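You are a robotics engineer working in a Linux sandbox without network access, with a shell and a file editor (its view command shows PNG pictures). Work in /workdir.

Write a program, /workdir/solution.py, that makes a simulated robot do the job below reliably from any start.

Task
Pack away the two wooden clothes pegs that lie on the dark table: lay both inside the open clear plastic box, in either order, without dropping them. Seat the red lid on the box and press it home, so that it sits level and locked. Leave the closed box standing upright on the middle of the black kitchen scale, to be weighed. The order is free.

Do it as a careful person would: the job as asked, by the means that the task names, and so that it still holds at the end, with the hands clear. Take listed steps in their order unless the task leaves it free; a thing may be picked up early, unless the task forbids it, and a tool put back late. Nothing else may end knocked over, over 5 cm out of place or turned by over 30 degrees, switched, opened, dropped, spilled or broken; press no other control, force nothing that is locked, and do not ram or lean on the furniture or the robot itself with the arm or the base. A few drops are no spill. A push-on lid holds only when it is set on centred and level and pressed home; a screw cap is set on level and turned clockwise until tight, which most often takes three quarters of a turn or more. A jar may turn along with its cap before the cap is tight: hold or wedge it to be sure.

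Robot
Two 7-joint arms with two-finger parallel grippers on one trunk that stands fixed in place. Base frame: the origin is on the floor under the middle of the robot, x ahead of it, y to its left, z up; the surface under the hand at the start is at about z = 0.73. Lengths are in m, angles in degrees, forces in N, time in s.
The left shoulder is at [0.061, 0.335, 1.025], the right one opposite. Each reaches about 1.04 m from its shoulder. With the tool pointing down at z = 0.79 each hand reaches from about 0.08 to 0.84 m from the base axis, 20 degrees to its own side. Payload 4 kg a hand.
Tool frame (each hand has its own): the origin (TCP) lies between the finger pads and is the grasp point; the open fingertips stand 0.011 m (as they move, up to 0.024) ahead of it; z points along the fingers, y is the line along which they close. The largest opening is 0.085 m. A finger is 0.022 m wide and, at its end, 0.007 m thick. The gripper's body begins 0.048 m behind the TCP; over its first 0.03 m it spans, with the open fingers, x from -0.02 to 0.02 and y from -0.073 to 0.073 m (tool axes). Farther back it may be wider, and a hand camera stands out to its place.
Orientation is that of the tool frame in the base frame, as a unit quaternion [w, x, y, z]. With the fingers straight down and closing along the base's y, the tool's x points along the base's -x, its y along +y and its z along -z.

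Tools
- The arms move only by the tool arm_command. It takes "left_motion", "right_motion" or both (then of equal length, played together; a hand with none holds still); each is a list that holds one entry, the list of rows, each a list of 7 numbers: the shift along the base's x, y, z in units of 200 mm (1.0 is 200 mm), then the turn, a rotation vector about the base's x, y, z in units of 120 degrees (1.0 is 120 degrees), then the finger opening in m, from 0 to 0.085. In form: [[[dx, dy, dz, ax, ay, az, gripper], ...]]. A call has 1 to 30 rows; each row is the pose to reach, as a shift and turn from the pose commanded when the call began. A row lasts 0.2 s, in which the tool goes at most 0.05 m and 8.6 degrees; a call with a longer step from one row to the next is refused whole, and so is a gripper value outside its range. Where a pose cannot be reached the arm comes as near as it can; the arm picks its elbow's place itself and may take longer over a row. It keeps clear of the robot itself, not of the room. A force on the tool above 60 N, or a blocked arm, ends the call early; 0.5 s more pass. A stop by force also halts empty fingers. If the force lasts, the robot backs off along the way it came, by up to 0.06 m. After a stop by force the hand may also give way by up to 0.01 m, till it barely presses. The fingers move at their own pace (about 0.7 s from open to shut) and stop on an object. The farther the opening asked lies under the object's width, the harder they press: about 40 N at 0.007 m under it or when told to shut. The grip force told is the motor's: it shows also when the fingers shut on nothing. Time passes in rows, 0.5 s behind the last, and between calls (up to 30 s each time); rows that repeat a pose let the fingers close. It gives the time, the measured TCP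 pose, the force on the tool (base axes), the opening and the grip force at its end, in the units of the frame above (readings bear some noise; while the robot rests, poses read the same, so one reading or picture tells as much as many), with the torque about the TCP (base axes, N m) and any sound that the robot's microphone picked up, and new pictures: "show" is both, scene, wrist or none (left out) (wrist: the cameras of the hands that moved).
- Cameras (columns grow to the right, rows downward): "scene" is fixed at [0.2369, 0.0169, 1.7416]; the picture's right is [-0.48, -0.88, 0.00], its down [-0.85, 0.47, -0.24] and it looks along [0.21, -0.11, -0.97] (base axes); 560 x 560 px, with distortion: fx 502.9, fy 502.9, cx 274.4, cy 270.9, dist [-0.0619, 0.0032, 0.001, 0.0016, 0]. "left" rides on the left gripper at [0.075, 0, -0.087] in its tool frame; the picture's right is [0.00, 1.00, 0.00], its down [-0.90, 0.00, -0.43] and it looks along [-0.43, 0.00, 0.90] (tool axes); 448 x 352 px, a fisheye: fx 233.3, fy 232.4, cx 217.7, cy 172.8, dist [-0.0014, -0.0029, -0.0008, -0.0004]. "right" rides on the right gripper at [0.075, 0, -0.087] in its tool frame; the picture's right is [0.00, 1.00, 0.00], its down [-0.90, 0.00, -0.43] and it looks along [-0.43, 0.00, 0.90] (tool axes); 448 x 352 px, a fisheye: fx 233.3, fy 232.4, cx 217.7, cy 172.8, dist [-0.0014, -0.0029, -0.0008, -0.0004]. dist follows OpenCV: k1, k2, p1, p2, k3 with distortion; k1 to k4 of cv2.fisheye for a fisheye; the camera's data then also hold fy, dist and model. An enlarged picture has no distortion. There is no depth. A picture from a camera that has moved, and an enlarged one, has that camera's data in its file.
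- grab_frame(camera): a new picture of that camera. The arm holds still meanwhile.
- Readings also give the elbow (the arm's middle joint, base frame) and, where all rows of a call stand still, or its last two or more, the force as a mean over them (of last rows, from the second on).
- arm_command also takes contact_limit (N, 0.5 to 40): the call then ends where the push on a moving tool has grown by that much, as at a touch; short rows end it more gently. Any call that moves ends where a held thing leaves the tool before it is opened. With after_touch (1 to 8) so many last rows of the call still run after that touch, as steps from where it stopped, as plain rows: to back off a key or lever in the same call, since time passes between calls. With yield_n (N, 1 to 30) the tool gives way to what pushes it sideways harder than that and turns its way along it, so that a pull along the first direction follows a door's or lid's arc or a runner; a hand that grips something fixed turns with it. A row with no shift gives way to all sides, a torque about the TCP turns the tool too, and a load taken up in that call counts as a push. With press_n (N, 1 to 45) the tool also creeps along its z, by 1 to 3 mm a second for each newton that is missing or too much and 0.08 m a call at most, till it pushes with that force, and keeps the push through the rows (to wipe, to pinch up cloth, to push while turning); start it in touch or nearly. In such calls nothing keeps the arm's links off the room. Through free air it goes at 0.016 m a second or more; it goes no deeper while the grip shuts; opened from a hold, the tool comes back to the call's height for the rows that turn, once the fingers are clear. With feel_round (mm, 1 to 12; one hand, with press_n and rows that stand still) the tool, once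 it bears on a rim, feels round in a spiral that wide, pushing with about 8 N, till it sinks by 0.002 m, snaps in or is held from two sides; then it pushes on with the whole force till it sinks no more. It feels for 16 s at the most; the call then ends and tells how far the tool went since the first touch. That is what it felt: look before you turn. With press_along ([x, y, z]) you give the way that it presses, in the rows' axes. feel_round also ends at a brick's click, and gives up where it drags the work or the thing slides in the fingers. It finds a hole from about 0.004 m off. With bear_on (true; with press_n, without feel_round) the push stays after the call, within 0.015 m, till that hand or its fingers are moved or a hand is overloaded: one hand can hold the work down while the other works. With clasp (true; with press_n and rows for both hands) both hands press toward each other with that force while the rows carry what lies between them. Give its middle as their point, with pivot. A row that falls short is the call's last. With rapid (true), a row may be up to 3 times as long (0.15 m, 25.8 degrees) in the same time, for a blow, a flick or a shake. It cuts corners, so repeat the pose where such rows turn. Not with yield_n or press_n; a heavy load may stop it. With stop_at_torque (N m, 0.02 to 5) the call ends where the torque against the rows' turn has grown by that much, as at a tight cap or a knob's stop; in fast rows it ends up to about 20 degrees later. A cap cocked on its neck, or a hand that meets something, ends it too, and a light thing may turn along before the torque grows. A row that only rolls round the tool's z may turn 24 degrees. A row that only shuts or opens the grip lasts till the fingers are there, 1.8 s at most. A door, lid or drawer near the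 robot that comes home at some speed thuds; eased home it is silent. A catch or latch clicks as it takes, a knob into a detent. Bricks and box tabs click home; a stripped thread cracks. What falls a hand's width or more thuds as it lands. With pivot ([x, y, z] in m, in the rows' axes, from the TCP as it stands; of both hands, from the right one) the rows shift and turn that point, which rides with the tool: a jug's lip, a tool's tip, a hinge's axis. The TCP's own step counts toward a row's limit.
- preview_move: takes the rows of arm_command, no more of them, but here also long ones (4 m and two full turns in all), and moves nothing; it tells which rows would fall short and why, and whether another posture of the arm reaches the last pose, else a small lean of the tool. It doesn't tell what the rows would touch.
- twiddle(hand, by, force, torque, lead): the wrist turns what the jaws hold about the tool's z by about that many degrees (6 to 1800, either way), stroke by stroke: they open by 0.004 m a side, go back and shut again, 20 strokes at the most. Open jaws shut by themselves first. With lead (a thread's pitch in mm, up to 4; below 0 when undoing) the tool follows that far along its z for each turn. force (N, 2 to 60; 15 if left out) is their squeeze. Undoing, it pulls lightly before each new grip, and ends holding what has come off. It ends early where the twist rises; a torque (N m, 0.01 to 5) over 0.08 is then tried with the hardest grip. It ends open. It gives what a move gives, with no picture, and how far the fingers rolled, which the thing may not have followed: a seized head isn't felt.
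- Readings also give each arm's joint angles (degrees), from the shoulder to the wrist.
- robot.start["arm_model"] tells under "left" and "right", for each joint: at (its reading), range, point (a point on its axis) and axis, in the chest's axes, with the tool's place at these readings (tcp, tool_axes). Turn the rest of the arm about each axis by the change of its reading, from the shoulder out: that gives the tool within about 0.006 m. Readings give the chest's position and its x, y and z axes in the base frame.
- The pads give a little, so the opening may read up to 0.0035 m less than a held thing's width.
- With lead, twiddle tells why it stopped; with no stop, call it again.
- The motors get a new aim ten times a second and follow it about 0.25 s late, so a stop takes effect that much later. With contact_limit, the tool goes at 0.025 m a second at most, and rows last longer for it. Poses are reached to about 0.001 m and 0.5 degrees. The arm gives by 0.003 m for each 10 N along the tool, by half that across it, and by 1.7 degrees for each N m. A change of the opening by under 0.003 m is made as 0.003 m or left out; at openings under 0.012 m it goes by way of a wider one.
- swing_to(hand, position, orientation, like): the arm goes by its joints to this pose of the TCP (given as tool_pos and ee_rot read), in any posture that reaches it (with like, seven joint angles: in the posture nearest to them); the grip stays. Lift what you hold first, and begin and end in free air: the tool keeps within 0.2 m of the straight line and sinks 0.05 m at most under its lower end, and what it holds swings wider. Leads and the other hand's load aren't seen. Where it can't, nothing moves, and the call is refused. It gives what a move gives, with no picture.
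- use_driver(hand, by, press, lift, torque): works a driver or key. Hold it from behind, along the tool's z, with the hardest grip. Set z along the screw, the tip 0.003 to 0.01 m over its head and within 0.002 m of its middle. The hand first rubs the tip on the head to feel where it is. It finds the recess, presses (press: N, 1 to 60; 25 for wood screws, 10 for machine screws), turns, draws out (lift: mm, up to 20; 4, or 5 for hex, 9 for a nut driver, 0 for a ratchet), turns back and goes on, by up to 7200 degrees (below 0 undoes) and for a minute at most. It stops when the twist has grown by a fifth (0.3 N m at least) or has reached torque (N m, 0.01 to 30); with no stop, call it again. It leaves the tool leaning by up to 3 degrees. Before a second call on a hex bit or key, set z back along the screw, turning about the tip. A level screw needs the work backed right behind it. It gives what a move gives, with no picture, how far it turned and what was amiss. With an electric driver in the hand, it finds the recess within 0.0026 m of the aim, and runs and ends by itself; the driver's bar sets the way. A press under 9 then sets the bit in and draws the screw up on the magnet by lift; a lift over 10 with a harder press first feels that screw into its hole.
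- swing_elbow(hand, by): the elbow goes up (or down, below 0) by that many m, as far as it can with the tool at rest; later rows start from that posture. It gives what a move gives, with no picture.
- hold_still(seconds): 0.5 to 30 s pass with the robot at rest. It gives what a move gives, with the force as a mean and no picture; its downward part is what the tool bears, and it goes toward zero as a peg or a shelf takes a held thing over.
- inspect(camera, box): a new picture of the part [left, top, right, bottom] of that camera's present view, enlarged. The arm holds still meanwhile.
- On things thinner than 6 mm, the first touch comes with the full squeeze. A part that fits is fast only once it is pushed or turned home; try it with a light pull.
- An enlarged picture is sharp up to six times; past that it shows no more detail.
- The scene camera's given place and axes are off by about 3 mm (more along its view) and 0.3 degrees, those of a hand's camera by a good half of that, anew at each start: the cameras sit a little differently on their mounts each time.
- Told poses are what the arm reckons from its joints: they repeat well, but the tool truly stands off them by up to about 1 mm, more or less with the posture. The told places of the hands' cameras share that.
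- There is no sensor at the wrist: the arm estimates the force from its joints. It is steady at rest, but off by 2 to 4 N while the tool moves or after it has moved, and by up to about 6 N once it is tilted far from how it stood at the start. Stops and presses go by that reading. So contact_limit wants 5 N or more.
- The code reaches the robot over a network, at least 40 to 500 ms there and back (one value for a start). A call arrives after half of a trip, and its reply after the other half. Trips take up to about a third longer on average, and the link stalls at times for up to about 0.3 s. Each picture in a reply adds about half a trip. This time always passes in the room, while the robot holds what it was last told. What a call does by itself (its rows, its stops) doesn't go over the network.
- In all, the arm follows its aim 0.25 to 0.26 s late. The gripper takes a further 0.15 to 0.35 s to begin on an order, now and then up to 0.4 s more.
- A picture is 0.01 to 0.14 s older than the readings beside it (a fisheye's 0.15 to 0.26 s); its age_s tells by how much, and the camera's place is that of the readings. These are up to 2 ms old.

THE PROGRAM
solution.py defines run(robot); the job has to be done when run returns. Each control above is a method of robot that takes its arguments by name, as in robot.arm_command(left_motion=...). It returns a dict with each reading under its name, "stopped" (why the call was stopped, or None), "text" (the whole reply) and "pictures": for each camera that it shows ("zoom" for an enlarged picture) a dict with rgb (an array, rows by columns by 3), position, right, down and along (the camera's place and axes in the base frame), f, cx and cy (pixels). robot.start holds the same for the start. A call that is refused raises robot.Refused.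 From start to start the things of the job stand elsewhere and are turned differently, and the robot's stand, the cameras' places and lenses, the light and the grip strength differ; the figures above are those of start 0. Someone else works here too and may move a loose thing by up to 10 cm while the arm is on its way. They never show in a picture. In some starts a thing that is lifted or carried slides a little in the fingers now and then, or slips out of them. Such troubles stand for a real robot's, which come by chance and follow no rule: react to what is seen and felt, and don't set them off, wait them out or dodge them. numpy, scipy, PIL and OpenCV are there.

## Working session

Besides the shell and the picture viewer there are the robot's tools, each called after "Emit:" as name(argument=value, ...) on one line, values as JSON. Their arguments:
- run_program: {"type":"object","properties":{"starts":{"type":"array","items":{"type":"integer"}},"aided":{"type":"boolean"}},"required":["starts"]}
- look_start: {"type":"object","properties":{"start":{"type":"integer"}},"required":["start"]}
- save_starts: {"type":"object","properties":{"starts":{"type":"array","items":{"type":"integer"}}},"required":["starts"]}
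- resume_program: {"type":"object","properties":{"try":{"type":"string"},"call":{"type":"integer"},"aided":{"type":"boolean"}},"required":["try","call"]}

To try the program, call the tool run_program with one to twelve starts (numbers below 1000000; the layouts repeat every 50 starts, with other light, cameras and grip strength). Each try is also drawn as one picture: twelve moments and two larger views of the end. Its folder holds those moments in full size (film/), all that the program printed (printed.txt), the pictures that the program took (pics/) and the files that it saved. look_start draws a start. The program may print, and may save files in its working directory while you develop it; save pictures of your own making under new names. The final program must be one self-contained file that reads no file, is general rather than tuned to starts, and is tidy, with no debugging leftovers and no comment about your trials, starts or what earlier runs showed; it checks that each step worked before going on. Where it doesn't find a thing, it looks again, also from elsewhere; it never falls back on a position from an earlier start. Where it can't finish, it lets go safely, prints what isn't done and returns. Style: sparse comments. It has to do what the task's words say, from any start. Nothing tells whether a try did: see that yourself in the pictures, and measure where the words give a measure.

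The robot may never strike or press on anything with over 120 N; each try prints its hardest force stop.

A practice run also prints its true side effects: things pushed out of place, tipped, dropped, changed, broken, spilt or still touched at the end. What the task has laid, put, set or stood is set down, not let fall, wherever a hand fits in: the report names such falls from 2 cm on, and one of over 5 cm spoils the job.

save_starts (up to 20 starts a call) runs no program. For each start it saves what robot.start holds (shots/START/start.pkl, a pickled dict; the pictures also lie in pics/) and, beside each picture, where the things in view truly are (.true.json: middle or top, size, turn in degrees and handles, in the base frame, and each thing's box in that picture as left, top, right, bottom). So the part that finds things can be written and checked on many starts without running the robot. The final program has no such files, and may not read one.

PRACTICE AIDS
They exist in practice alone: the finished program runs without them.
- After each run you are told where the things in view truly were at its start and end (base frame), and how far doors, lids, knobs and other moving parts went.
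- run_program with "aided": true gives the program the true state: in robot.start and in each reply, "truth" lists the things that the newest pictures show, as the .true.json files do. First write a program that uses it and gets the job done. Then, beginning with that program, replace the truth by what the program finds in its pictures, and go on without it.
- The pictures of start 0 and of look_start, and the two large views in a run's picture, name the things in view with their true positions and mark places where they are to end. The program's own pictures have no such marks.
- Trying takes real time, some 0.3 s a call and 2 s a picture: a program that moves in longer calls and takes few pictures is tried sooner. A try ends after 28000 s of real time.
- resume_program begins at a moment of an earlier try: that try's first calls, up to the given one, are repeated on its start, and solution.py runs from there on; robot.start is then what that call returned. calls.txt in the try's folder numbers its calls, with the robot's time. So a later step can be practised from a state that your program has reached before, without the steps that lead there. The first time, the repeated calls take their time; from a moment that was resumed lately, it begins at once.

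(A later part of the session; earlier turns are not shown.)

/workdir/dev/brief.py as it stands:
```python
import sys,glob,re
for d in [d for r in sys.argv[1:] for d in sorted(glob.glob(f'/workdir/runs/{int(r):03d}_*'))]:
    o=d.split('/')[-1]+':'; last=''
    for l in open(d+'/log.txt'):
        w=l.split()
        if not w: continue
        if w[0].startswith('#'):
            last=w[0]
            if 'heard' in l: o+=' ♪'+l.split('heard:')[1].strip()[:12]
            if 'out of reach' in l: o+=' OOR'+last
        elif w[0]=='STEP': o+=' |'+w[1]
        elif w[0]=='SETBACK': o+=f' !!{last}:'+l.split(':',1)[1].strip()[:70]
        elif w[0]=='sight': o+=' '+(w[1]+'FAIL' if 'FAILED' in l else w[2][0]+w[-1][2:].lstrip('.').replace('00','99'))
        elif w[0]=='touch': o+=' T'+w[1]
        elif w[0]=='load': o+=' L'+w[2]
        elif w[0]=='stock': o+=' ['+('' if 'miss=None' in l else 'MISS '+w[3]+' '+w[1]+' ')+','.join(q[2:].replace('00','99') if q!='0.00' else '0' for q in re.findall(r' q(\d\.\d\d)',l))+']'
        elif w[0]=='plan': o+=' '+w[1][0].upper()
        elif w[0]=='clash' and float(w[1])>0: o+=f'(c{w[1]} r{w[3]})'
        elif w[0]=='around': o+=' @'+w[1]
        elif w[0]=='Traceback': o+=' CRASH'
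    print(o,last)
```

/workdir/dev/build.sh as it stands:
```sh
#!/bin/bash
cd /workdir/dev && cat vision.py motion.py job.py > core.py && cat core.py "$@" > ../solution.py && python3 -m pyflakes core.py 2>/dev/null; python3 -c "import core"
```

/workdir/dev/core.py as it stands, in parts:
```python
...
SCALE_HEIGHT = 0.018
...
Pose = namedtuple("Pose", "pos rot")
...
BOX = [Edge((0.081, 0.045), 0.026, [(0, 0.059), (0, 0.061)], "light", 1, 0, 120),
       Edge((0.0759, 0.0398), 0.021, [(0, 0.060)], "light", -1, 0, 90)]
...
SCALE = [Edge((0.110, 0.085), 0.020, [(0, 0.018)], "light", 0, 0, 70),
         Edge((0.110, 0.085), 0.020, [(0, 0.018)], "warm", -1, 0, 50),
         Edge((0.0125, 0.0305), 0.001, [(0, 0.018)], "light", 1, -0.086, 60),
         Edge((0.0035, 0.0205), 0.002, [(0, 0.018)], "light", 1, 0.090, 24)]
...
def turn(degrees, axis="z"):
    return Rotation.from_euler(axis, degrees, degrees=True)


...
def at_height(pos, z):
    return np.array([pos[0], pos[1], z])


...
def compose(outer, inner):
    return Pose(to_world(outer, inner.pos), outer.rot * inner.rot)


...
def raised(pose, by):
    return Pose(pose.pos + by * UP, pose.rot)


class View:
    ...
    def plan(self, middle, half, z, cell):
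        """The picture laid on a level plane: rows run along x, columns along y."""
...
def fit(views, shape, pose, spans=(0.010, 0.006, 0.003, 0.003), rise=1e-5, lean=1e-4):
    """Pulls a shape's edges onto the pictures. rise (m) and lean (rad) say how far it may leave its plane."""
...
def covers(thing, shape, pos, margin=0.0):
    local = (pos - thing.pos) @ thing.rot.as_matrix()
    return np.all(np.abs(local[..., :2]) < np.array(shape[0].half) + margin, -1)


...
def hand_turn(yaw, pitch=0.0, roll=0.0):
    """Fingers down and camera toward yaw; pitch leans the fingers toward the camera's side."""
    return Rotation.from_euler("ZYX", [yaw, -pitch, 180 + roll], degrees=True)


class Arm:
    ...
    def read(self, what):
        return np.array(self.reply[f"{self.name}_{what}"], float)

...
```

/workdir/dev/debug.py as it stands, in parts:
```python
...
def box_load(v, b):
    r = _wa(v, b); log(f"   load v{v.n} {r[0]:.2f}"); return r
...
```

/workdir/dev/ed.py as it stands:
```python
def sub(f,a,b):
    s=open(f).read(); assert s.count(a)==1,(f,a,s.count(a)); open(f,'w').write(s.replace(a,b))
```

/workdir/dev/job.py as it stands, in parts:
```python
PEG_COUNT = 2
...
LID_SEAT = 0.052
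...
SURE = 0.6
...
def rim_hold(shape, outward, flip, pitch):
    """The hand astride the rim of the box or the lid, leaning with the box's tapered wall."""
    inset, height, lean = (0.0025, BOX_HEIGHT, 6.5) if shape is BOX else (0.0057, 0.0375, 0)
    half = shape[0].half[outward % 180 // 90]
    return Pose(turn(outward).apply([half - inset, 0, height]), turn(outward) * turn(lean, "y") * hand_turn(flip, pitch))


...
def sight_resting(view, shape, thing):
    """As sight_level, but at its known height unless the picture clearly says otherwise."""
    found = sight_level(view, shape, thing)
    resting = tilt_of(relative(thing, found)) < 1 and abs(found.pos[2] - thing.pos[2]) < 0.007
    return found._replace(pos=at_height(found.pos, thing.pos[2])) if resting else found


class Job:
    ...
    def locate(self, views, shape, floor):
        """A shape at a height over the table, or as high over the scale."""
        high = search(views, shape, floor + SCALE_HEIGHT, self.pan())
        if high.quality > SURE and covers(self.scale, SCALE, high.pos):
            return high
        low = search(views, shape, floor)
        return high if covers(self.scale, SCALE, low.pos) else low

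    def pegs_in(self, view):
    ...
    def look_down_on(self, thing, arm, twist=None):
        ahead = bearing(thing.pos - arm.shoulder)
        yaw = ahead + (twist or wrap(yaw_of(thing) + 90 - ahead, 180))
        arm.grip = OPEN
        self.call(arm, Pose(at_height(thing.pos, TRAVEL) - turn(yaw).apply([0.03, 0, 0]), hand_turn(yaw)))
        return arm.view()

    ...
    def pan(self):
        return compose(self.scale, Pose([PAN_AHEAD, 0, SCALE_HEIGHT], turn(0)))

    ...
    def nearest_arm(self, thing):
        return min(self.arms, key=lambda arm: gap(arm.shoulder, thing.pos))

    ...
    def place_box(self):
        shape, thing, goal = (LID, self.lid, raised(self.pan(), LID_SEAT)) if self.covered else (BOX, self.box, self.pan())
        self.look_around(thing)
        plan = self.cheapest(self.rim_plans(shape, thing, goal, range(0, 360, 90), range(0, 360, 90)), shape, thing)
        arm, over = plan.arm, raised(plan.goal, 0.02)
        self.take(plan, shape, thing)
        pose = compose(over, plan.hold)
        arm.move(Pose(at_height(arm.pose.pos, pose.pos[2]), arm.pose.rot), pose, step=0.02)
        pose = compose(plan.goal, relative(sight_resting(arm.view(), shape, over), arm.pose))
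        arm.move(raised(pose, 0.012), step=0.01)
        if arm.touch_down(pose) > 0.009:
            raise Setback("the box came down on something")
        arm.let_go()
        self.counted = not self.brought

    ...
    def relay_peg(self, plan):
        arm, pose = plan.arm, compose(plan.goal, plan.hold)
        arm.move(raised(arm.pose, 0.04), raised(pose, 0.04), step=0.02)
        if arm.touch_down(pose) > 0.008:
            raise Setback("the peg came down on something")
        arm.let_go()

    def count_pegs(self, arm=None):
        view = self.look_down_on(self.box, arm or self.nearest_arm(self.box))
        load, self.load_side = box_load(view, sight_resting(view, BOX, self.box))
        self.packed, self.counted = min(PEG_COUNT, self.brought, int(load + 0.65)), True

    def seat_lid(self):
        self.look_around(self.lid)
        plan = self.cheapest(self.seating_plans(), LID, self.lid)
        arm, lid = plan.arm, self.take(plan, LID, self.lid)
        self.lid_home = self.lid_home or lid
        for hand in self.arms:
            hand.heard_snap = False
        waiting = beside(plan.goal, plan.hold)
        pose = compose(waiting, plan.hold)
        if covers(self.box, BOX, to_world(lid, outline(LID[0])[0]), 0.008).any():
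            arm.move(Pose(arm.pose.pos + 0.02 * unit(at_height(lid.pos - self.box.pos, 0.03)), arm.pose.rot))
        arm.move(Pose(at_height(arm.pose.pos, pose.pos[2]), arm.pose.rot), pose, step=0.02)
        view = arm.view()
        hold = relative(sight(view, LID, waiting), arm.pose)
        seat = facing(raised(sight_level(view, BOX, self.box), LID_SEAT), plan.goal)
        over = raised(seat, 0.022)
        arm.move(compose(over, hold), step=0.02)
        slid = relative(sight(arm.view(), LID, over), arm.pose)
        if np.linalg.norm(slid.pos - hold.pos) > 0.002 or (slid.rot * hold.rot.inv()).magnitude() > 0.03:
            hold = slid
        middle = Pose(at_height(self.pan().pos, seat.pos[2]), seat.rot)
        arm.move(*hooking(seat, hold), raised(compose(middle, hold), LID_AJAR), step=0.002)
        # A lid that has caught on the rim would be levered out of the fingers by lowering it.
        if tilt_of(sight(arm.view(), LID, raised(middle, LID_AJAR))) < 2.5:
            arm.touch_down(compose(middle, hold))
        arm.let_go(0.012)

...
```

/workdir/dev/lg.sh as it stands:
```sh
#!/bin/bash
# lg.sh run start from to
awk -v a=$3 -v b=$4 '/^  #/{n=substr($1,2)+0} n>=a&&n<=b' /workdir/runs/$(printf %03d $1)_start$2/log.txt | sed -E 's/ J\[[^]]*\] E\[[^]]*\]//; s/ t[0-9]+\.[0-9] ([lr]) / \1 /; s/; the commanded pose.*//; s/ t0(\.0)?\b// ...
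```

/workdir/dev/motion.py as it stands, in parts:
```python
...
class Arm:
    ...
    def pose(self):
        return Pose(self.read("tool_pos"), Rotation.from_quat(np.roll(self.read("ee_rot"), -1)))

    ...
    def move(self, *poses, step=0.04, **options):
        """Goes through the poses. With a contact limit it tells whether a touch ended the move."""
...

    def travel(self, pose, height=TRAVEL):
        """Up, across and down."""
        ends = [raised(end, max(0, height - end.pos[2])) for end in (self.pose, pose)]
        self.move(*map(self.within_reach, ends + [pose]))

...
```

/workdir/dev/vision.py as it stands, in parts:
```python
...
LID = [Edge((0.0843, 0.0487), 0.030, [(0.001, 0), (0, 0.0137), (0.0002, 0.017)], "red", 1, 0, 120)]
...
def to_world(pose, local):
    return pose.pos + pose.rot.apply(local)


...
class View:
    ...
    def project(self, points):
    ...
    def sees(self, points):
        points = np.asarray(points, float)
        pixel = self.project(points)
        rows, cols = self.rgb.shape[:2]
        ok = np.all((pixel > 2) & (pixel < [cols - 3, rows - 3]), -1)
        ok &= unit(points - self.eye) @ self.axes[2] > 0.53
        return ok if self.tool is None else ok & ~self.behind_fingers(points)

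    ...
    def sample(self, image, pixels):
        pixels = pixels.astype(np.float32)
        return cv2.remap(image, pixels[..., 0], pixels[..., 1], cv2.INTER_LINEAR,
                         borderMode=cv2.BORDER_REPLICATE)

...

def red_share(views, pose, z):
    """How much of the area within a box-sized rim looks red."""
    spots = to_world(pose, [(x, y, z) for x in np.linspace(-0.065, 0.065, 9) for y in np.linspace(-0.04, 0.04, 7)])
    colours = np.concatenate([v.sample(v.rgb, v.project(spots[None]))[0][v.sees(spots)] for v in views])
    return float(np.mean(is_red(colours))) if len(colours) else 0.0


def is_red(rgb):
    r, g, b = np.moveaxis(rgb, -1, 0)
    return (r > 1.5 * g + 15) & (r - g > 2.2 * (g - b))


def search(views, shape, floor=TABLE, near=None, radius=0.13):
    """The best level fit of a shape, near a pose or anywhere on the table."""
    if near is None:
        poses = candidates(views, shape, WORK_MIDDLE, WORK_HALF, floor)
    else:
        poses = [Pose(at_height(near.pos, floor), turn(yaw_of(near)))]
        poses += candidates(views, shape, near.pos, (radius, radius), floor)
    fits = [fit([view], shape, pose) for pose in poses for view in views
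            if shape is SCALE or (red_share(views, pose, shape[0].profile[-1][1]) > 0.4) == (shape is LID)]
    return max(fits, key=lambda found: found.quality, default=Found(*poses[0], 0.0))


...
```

```bash
cd /workdir/dev && python3 - <<'E'
from ed import sub
sub('job.py','''        view = self.look_down_on(self.box, arm or self.nearest_arm(self.box))
        load, self.load_side = box_load(view, sight_resting(view, BOX, self.box))
        self.packed, self.counted = min(PEG_COUNT, self.brought, int(load + 0.65)), True
''','''        """Looks into the box, from further sides if glare or shadow may hide a peg."""
        expected = min(PEG_COUNT, self.brought)
        for twist in (None, -35, 35):
            view = self.look_down_on(self.box, arm or self.nearest_arm(self.box), twist)
            load, self.load_side = box_load(view, sight_resting(view, BOX, self.box))
            self.packed = max(self.packed if twist else 0, min(expected, int(load + 0.6)))
            if self.packed == expected:
                break
        self.counted = True
''')
sub('job.py','''        """A shape at a height over the table, or as high over the scale."""
''','''        """A shape at a height over the table, or as high over the scale, or else aslant between the two."""
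''')
sub('job.py','''        return high if covers(self.scale, SCALE, low.pos) else low
''','''        level = high if covers(self.scale, SCALE, low.pos) else low
        aslant = fit(views, shape, raised(low, SCALE_HEIGHT), (0.015, 0.01, 0.006, 0.003, 0.003), rise=0.003, lean=0.3)
        return aslant if level.quality < SURE and aslant.quality > 0.75 and aslant.pos[2] > floor - 0.01 else level
''')
sub('job.py','''        pose = compose(over, plan.hold)
        arm.move(Pose(at_height(arm.pose.pos, pose.pos[2]), arm.pose.rot), pose, step=0.02)
''','''        arm.carry(compose(over, plan.hold))
''')
sub('job.py','''        pose = compose(waiting, plan.hold)
        if covers''','''        if covers''')
sub('job.py','''        arm.move(Pose(at_height(arm.pose.pos, pose.pos[2]), arm.pose.rot), pose, step=0.02)
''','''        arm.carry(compose(waiting, plan.hold))
''')
sub('job.py','''        arm.move(raised(arm.pose, 0.04), raised(pose, 0.04), step=0.02)
''','''        arm.carry(raised(pose, 0.04))
''')
sub('motion.py','''    def travel(self, pose''','''    def carry(self, pose):
        lift = max(pose.pos[2] - self.pose.pos[2], 0.03)
        self.move(raised(self.pose, lift), pose, step=0.02)

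    def travel(self, pose''')
E
./build.sh debug.py; python3 t4.py | tail -14;  ./lg.sh 36 60 58 62 100 | grep "#"; sed -n 58,66p ../runs/036_start60/calls.txt
```

```text
49
min [0.6  0.9  0.41 0.2  0.5  0.76]
max [1.   1.   0.79 0.99 0.83 1.  ]
med [0.9  1.   0.45 0.31 0.63 1.  ]
open: lo-hi [0.19 0.21 0.21 0.22 0.23 0.24 0.28 0.31]
closed: hi-lo [-0.01  0.17  0.18  0.26  0.27  0.3   0.3   0.31]
031_start35 | box 0.89 lo 1.00 hi 0.43 at [0 1 0] | box 0.99 lo 0.65 hi 1.00 at [-2  3 -1]
020_start35 | box 0.90 lo 0.98 hi 0.77 at [1 1 0] | box 0.98 lo 0.62 hi 0.99 at [-2  0 -1]
016_start4 | box 0.74 lo 1.00 hi 0.47 at [2 0 0] | box 0.96 lo 0.68 hi 0.99 at [-1 -3 -2]
031_start44 | box 0.97 lo 0.99 hi 0.44 at [-1  1  0] | box 0.96 lo 0.77 hi 0.76 at [ 7 -1 -1]
017_start8 | box 0.87 lo 0.94 hi 0.45 at [0 1 0] | box 0.92 lo 0.66 hi 0.96 at [ 0 -2 -4]
017_start12 | box 0.99 lo 1.00 hi 0.44 at [-2 -1  0] | box 0.81 lo 0.50 hi 0.99 at [10  7  0]
[0.76 0.91 0.95 0.95 0.96 0.97 0.98 0.99]
[0.6  0.64 0.65 0.69 0.69 0.7  0.72 0.74]
 #58 r n14 [0.5582, -0.0935, 0.829] [32.2 0.0 6.3] F[ 2 -2 -2] w0.0
 #59 r n3 [0.5586, -0.0933, 0.8786] [32.2 0.0 6.3] F[ 2 0 -2] w0.0
 #60 r n14 [0.3498, -0.4295, 1.0505] [-0.1 -0.3 0.2] F[ 2 0 -2] w0.0
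 #62 l n12 [0.3499, 0.1295, 0.9998] [-0.3 0.1 0.3] F[0 0 0] w0.0851
58 118.6 s arm_command
59 120.3 s arm_command
60 122.0 s arm_command
61 123.5 s arm_command
62 127.0 s arm_command
63 127.2 s grab_frame
64 132.7 s arm_command
65 133.9 s hold_still
66 134.1 s grab_frame
```

```bash
cd /workdir/dev && python3 - <<'E'
from ed import sub
sub('job.py','''        aslant = fit(views, shape, raised(low, SCALE_HEIGHT), (0.015, 0.01, 0.006, 0.003, 0.003), rise=0.003, lean=0.3)
        return aslant if level.quality < SURE and aslant.quality > 0.75 and aslant.pos[2] > floor - 0.01 else level
''','''        if level.quality < SURE:
            aslant = fit(views, shape, raised(low, SCALE_HEIGHT), (0.015, 0.01, 0.006, 0.003, 0.003), 0.003, 0.3)
            if aslant.pos[2] > floor - 0.01 and colour_fits(views, shape, aslant):
                return aslant._replace(quality=aslant.quality - 0.15)
        return level
''')
sub('vision.py','''def red_share(views, pose, z):
    """How much of the area within a box-sized rim looks red."""
    spots = to_world(pose, [(x, y, z) for x in np.linspace(-0.065, 0.065, 9) for y in np.linspace(-0.04, 0.04, 7)])
    colours = np.concatenate([v.sample(v.rgb, v.project(spots[None]))[0][v.sees(spots)] for v in views])
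    return float(np.mean(is_red(colours))) if len(colours) else 0.0


def is_red(rgb):
    r, g, b = np.moveaxis(rgb, -1, 0)
    return (r > 1.5 * g + 15) & (r - g > 2.2 * (g - b))
''','''def colour_fits(views, shape, pose):
    """Tells the lid from the box, whose outline is nearly the same."""
    top = shape[0].profile[-1][1]
    spots = to_world(pose, list(product(np.linspace(-0.065, 0.065, 9), np.linspace(-0.04, 0.04, 7), [top])))
    r, g, b = np.concatenate([v.sample(v.rgb, v.project(spots[None]))[0][v.sees(spots)] for v in views]).T
    red = (r > 1.5 * g + 15) & (r - g > 2.2 * (g - b))
    return shape is SCALE or (red.sum() > 0.4 * len(red)) == (shape is LID)
''')
sub('vision.py','''    fits = [fit([view], shape, pose) for pose in poses for view in views
            if shape is SCALE or (red_share(views, pose, shape[0].profile[-1][1]) > 0.4) == (shape is LID)]
''','''    fits = [fit([view], shape, pose) for pose in poses if colour_fits(views, shape, pose) for view in views]
''')
E
./build.sh debug.py; python3 t4.py | tail -14 | cut -c1-150
```

```text
49
min [0.46 0.9  0.21 0.   0.38 0.76]
max [1.   1.   0.69 0.6  0.77 1.  ]
med [0.9  1.   0.58 0.17 0.63 1.  ]
open: lo-hi [0.28 0.31 0.32 0.33 0.34 0.34 0.36 0.36]
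closed: hi-lo [-0.01  0.26  0.27  0.3   0.3   0.31  0.32  0.32]
016_start6 | box 0.69 lo 1.00 hi 0.58 at [ 1 -1  0] | box 0.60 lo 0.63 hi 0.99 at [-15   3   0]
020_start32 | box 0.91 lo 1.00 hi 0.61 at [1 0 0] | box 0.44 lo 0.61 hi 1.00 at [-203 -422    0]
031_start41 | box 0.98 lo 1.00 hi 0.21 at [1 0 0] | box 0.35 lo 0.64 hi 0.99 at [-176 -362   -1]
016_start17 | box 0.83 lo 0.99 hi 0.68 at [0 0 0] | box 0.30 lo 0.58 hi 1.00 at [-312 -125    0]
016_start18 | box 0.97 lo 1.00 hi 0.56 at [1 0 0] | box 0.30 lo 0.69 hi 0.99 at [-321 -519    0]
031_start47 | box 0.89 lo 0.98 hi 0.56 at [-2  1  0] | box 0.25 lo 0.68 hi 1.00 at [-291 -471    0]
[0.76 0.91 0.95 0.95 0.96 0.97 0.98 0.99]
[0.46 0.64 0.65 0.69 0.69 0.7  0.72 0.74]
```

Emit:
resume_program(try="036_start60", call=62, aided=true)

```text
start 60: the program ran to its end; ended at 437 s after 163 calls; force stops 0; side effects: none; picture: runs/037_start60/film.png
truly, at the start (base frame, m): clothes peg middle [0.622, -0.105, 0.735], turned -171.0 degrees; kit box middle [0.455, -0.228, 0.76], turned -116.0 degrees; clothes peg middle [0.579, -0.222, 0.735], turned 76.0 degrees; kitchen scale pan top [0.635, 0.03, 0.748], turned -90.0 degrees; white spray button middle [0.662, -0.455, 0.839], slid to -0.0 (shut 0.0, open 0.005); kitchen scale tare button middle [0.531, -0.025, 0.749], slid to -0.0 (shut 0.0, open 0.002); white spray head middle [0.662, -0.455, 0.807], turned 70.0 degrees; lid middle [0.41, 0.23, 0.738], turned 180.0 degrees; kitchen scale middle [0.617, 0.03, 0.739], turned -90.0 degrees; pink spray button middle [0.732, -0.482, 0.837], slid to -0.0 (shut 0.0, open 0.005); white-topped spray bottle middle [0.662, -0.455, 0.777], turned 70.0 degrees; pink spray head middle [0.732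, -0.482, 0.805], turned -140.0 degrees; purple spray button middle [0.789, -0.473, 0.837], slid to -0.0 (shut 0.0, open 0.005); pink-topped spray bottle middle [0.732, -0.482, 0.776], turned -140.0 degrees; purple spray head middle [0.789, -0.473, 0.805], turned -30.0 degrees; blue spray button middle [0.737, 0.35, 0.837], slid to -0.0 (shut 0.0, open 0.005)
truly, at the end (base frame, m): clothes peg middle [0.617, 0.03, 0.757], turned -130.0 degrees; kit box middle [0.635, 0.028, 0.778], turned -179.0 degrees; clothes peg middle [0.652, 0.028, 0.757], turned 48.0 degrees; kitchen scale pan top [0.635, 0.03, 0.748], turned -90.0 degrees; white spray button middle [0.662, -0.455, 0.839], slid to -0.0 (shut 0.0, open 0.005); white spray head middle [0.662, -0.455, 0.807], turned 70.0 degrees; white-topped spray bottle middle [0.662, -0.455, 0.777], turned 70.0 degrees; dip tube of the white head middle [0.662, -0.451, 0.756], turned to -0.1 degrees (shut -32.0, open 32.0); pink spray button middle [0.732, -0.482, 0.837], slid to -0.0 (shut 0.0, open 0.005); pink spray head middle [0.732, -0.482, 0.805], turned -140.0 degrees
truly, parts that move: white spray button slides from 0 (shut) to 5 (open) mm: -0 at the start, -0 to -0 on the way, -0 at the end; kitchen scale tare button slides from 0 (shut) to 2 (open) mm: -0 at the start, -0 to -0 on the way, -0 at the end; pink spray button slides from 0 (shut) to 5 (open) mm: -0 at the start, -0 to -0 on the way, -0 at the end; purple spray button slides from 0 (shut) to 5 (open) mm: -0 at the start, -0 to -0 on the way, -0 at the end; blue spray button slides from 0 (shut) to 5 (open) mm: -0 at the start, -0 to -0 on the way, -0 at the end; green spray button slides from 0 (shut) to 5 (open) mm: -0 at the start, -0 to -0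 on the way, -0 at the end; dip tube of the green head turns from -32 (shut) to 32 (open) degrees: -0.1 at the start, -0.1 to -0.1 on the way, -0.1 at the end; dip tube of the pink head turns from -32 (shut) to 32 (open) degrees: -0.1 at the start, -0.1 to -0.1 on the way, -0.1 at the end
Done.
```

```bash
cd /workdir/dev && python3 brief.py 37 | sed -E 's/ \[[0-9,]*\]//g; s/ [bpls][0-9]{2}//g' | cut -c1-500; awk 'length>120{print FILENAME": "FNR": "$0}' vision.py motion.py job.py; python3 - <<'E'
import re,collections
s=open('core.py').read()
names=set(re.findall(r'def (\w+)',s))|set(re.findall(r'^([A-Z_]+) =',s,re.M))|set(re.findall(r'self\.(\w+)',s))
print([n for n in names if len(re.findall(r'\b'+n+r'\b',s))<2])
E
grep -n "#" core.py; python3 -m pyflakes core.py; python3 -m pycodestyle --max-line-length=120 core.py 2>&1 | head
```

```text
037_start60: |calibrate |place_box @v8 R T1.9 |pack_peg @v16 R T-0.7 L1.11 |pack_peg @v25 R T-0.3 L1.99 |seat_lid @v34 L(c1.62 r0.012) T0.3 T0.9 ♪snap |press_lid T0.4 |None #162
job.py: 55:     return Pose(turn(outward).apply([half - inset, 0, height]), turn(outward) * turn(lean, "y") * hand_turn(flip, pitch))
job.py: 373:         shape, thing, goal = (LID, self.lid, raised(self.pan(), LID_SEAT)) if self.covered else (BOX, self.box, self.pan())
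[]
24:# An edge runs round a rounded rectangle; profile lists its (inset, height) corners,
25:# and sign is 1 where the channel is higher inside, -1 outside, 0 either way.
542:# hold is the hand's pose in the thing's frame, goal is where the thing is to go.
663:    # Seeing
750:    # Planning
832:    # Handling
879:    # The steps
970:        # A lid that has caught on the rim would be levered out of the fingers by lowering it.
python3.13: No module named pycodestyle
python3.13: No module named pyflakes
```

```bash
cd /workdir/dev && python3 - <<'E'
from ed import sub
sub('job.py','''    half = shape[0].half[outward % 180 // 90]
    return Pose(turn(outward).apply([half - inset, 0, height]), turn(outward) * turn(lean, "y") * hand_turn(flip, pitch))
''','''    half, side = shape[0].half[outward % 180 // 90], turn(outward)
    return Pose(side.apply([half - inset, 0, height]), side * turn(lean, "y") * hand_turn(flip, pitch))
''')
sub('job.py','''        shape, thing, goal = (LID, self.lid, raised(self.pan(), LID_SEAT)) if self.covered else (BOX, self.box, self.pan())
''','''        shape, thing = (LID, self.lid) if self.covered else (BOX, self.box)
        goal = raised(self.pan(), LID_SEAT * self.covered)
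''')
E
./build.sh debug.py
```

```text
(no output)
```

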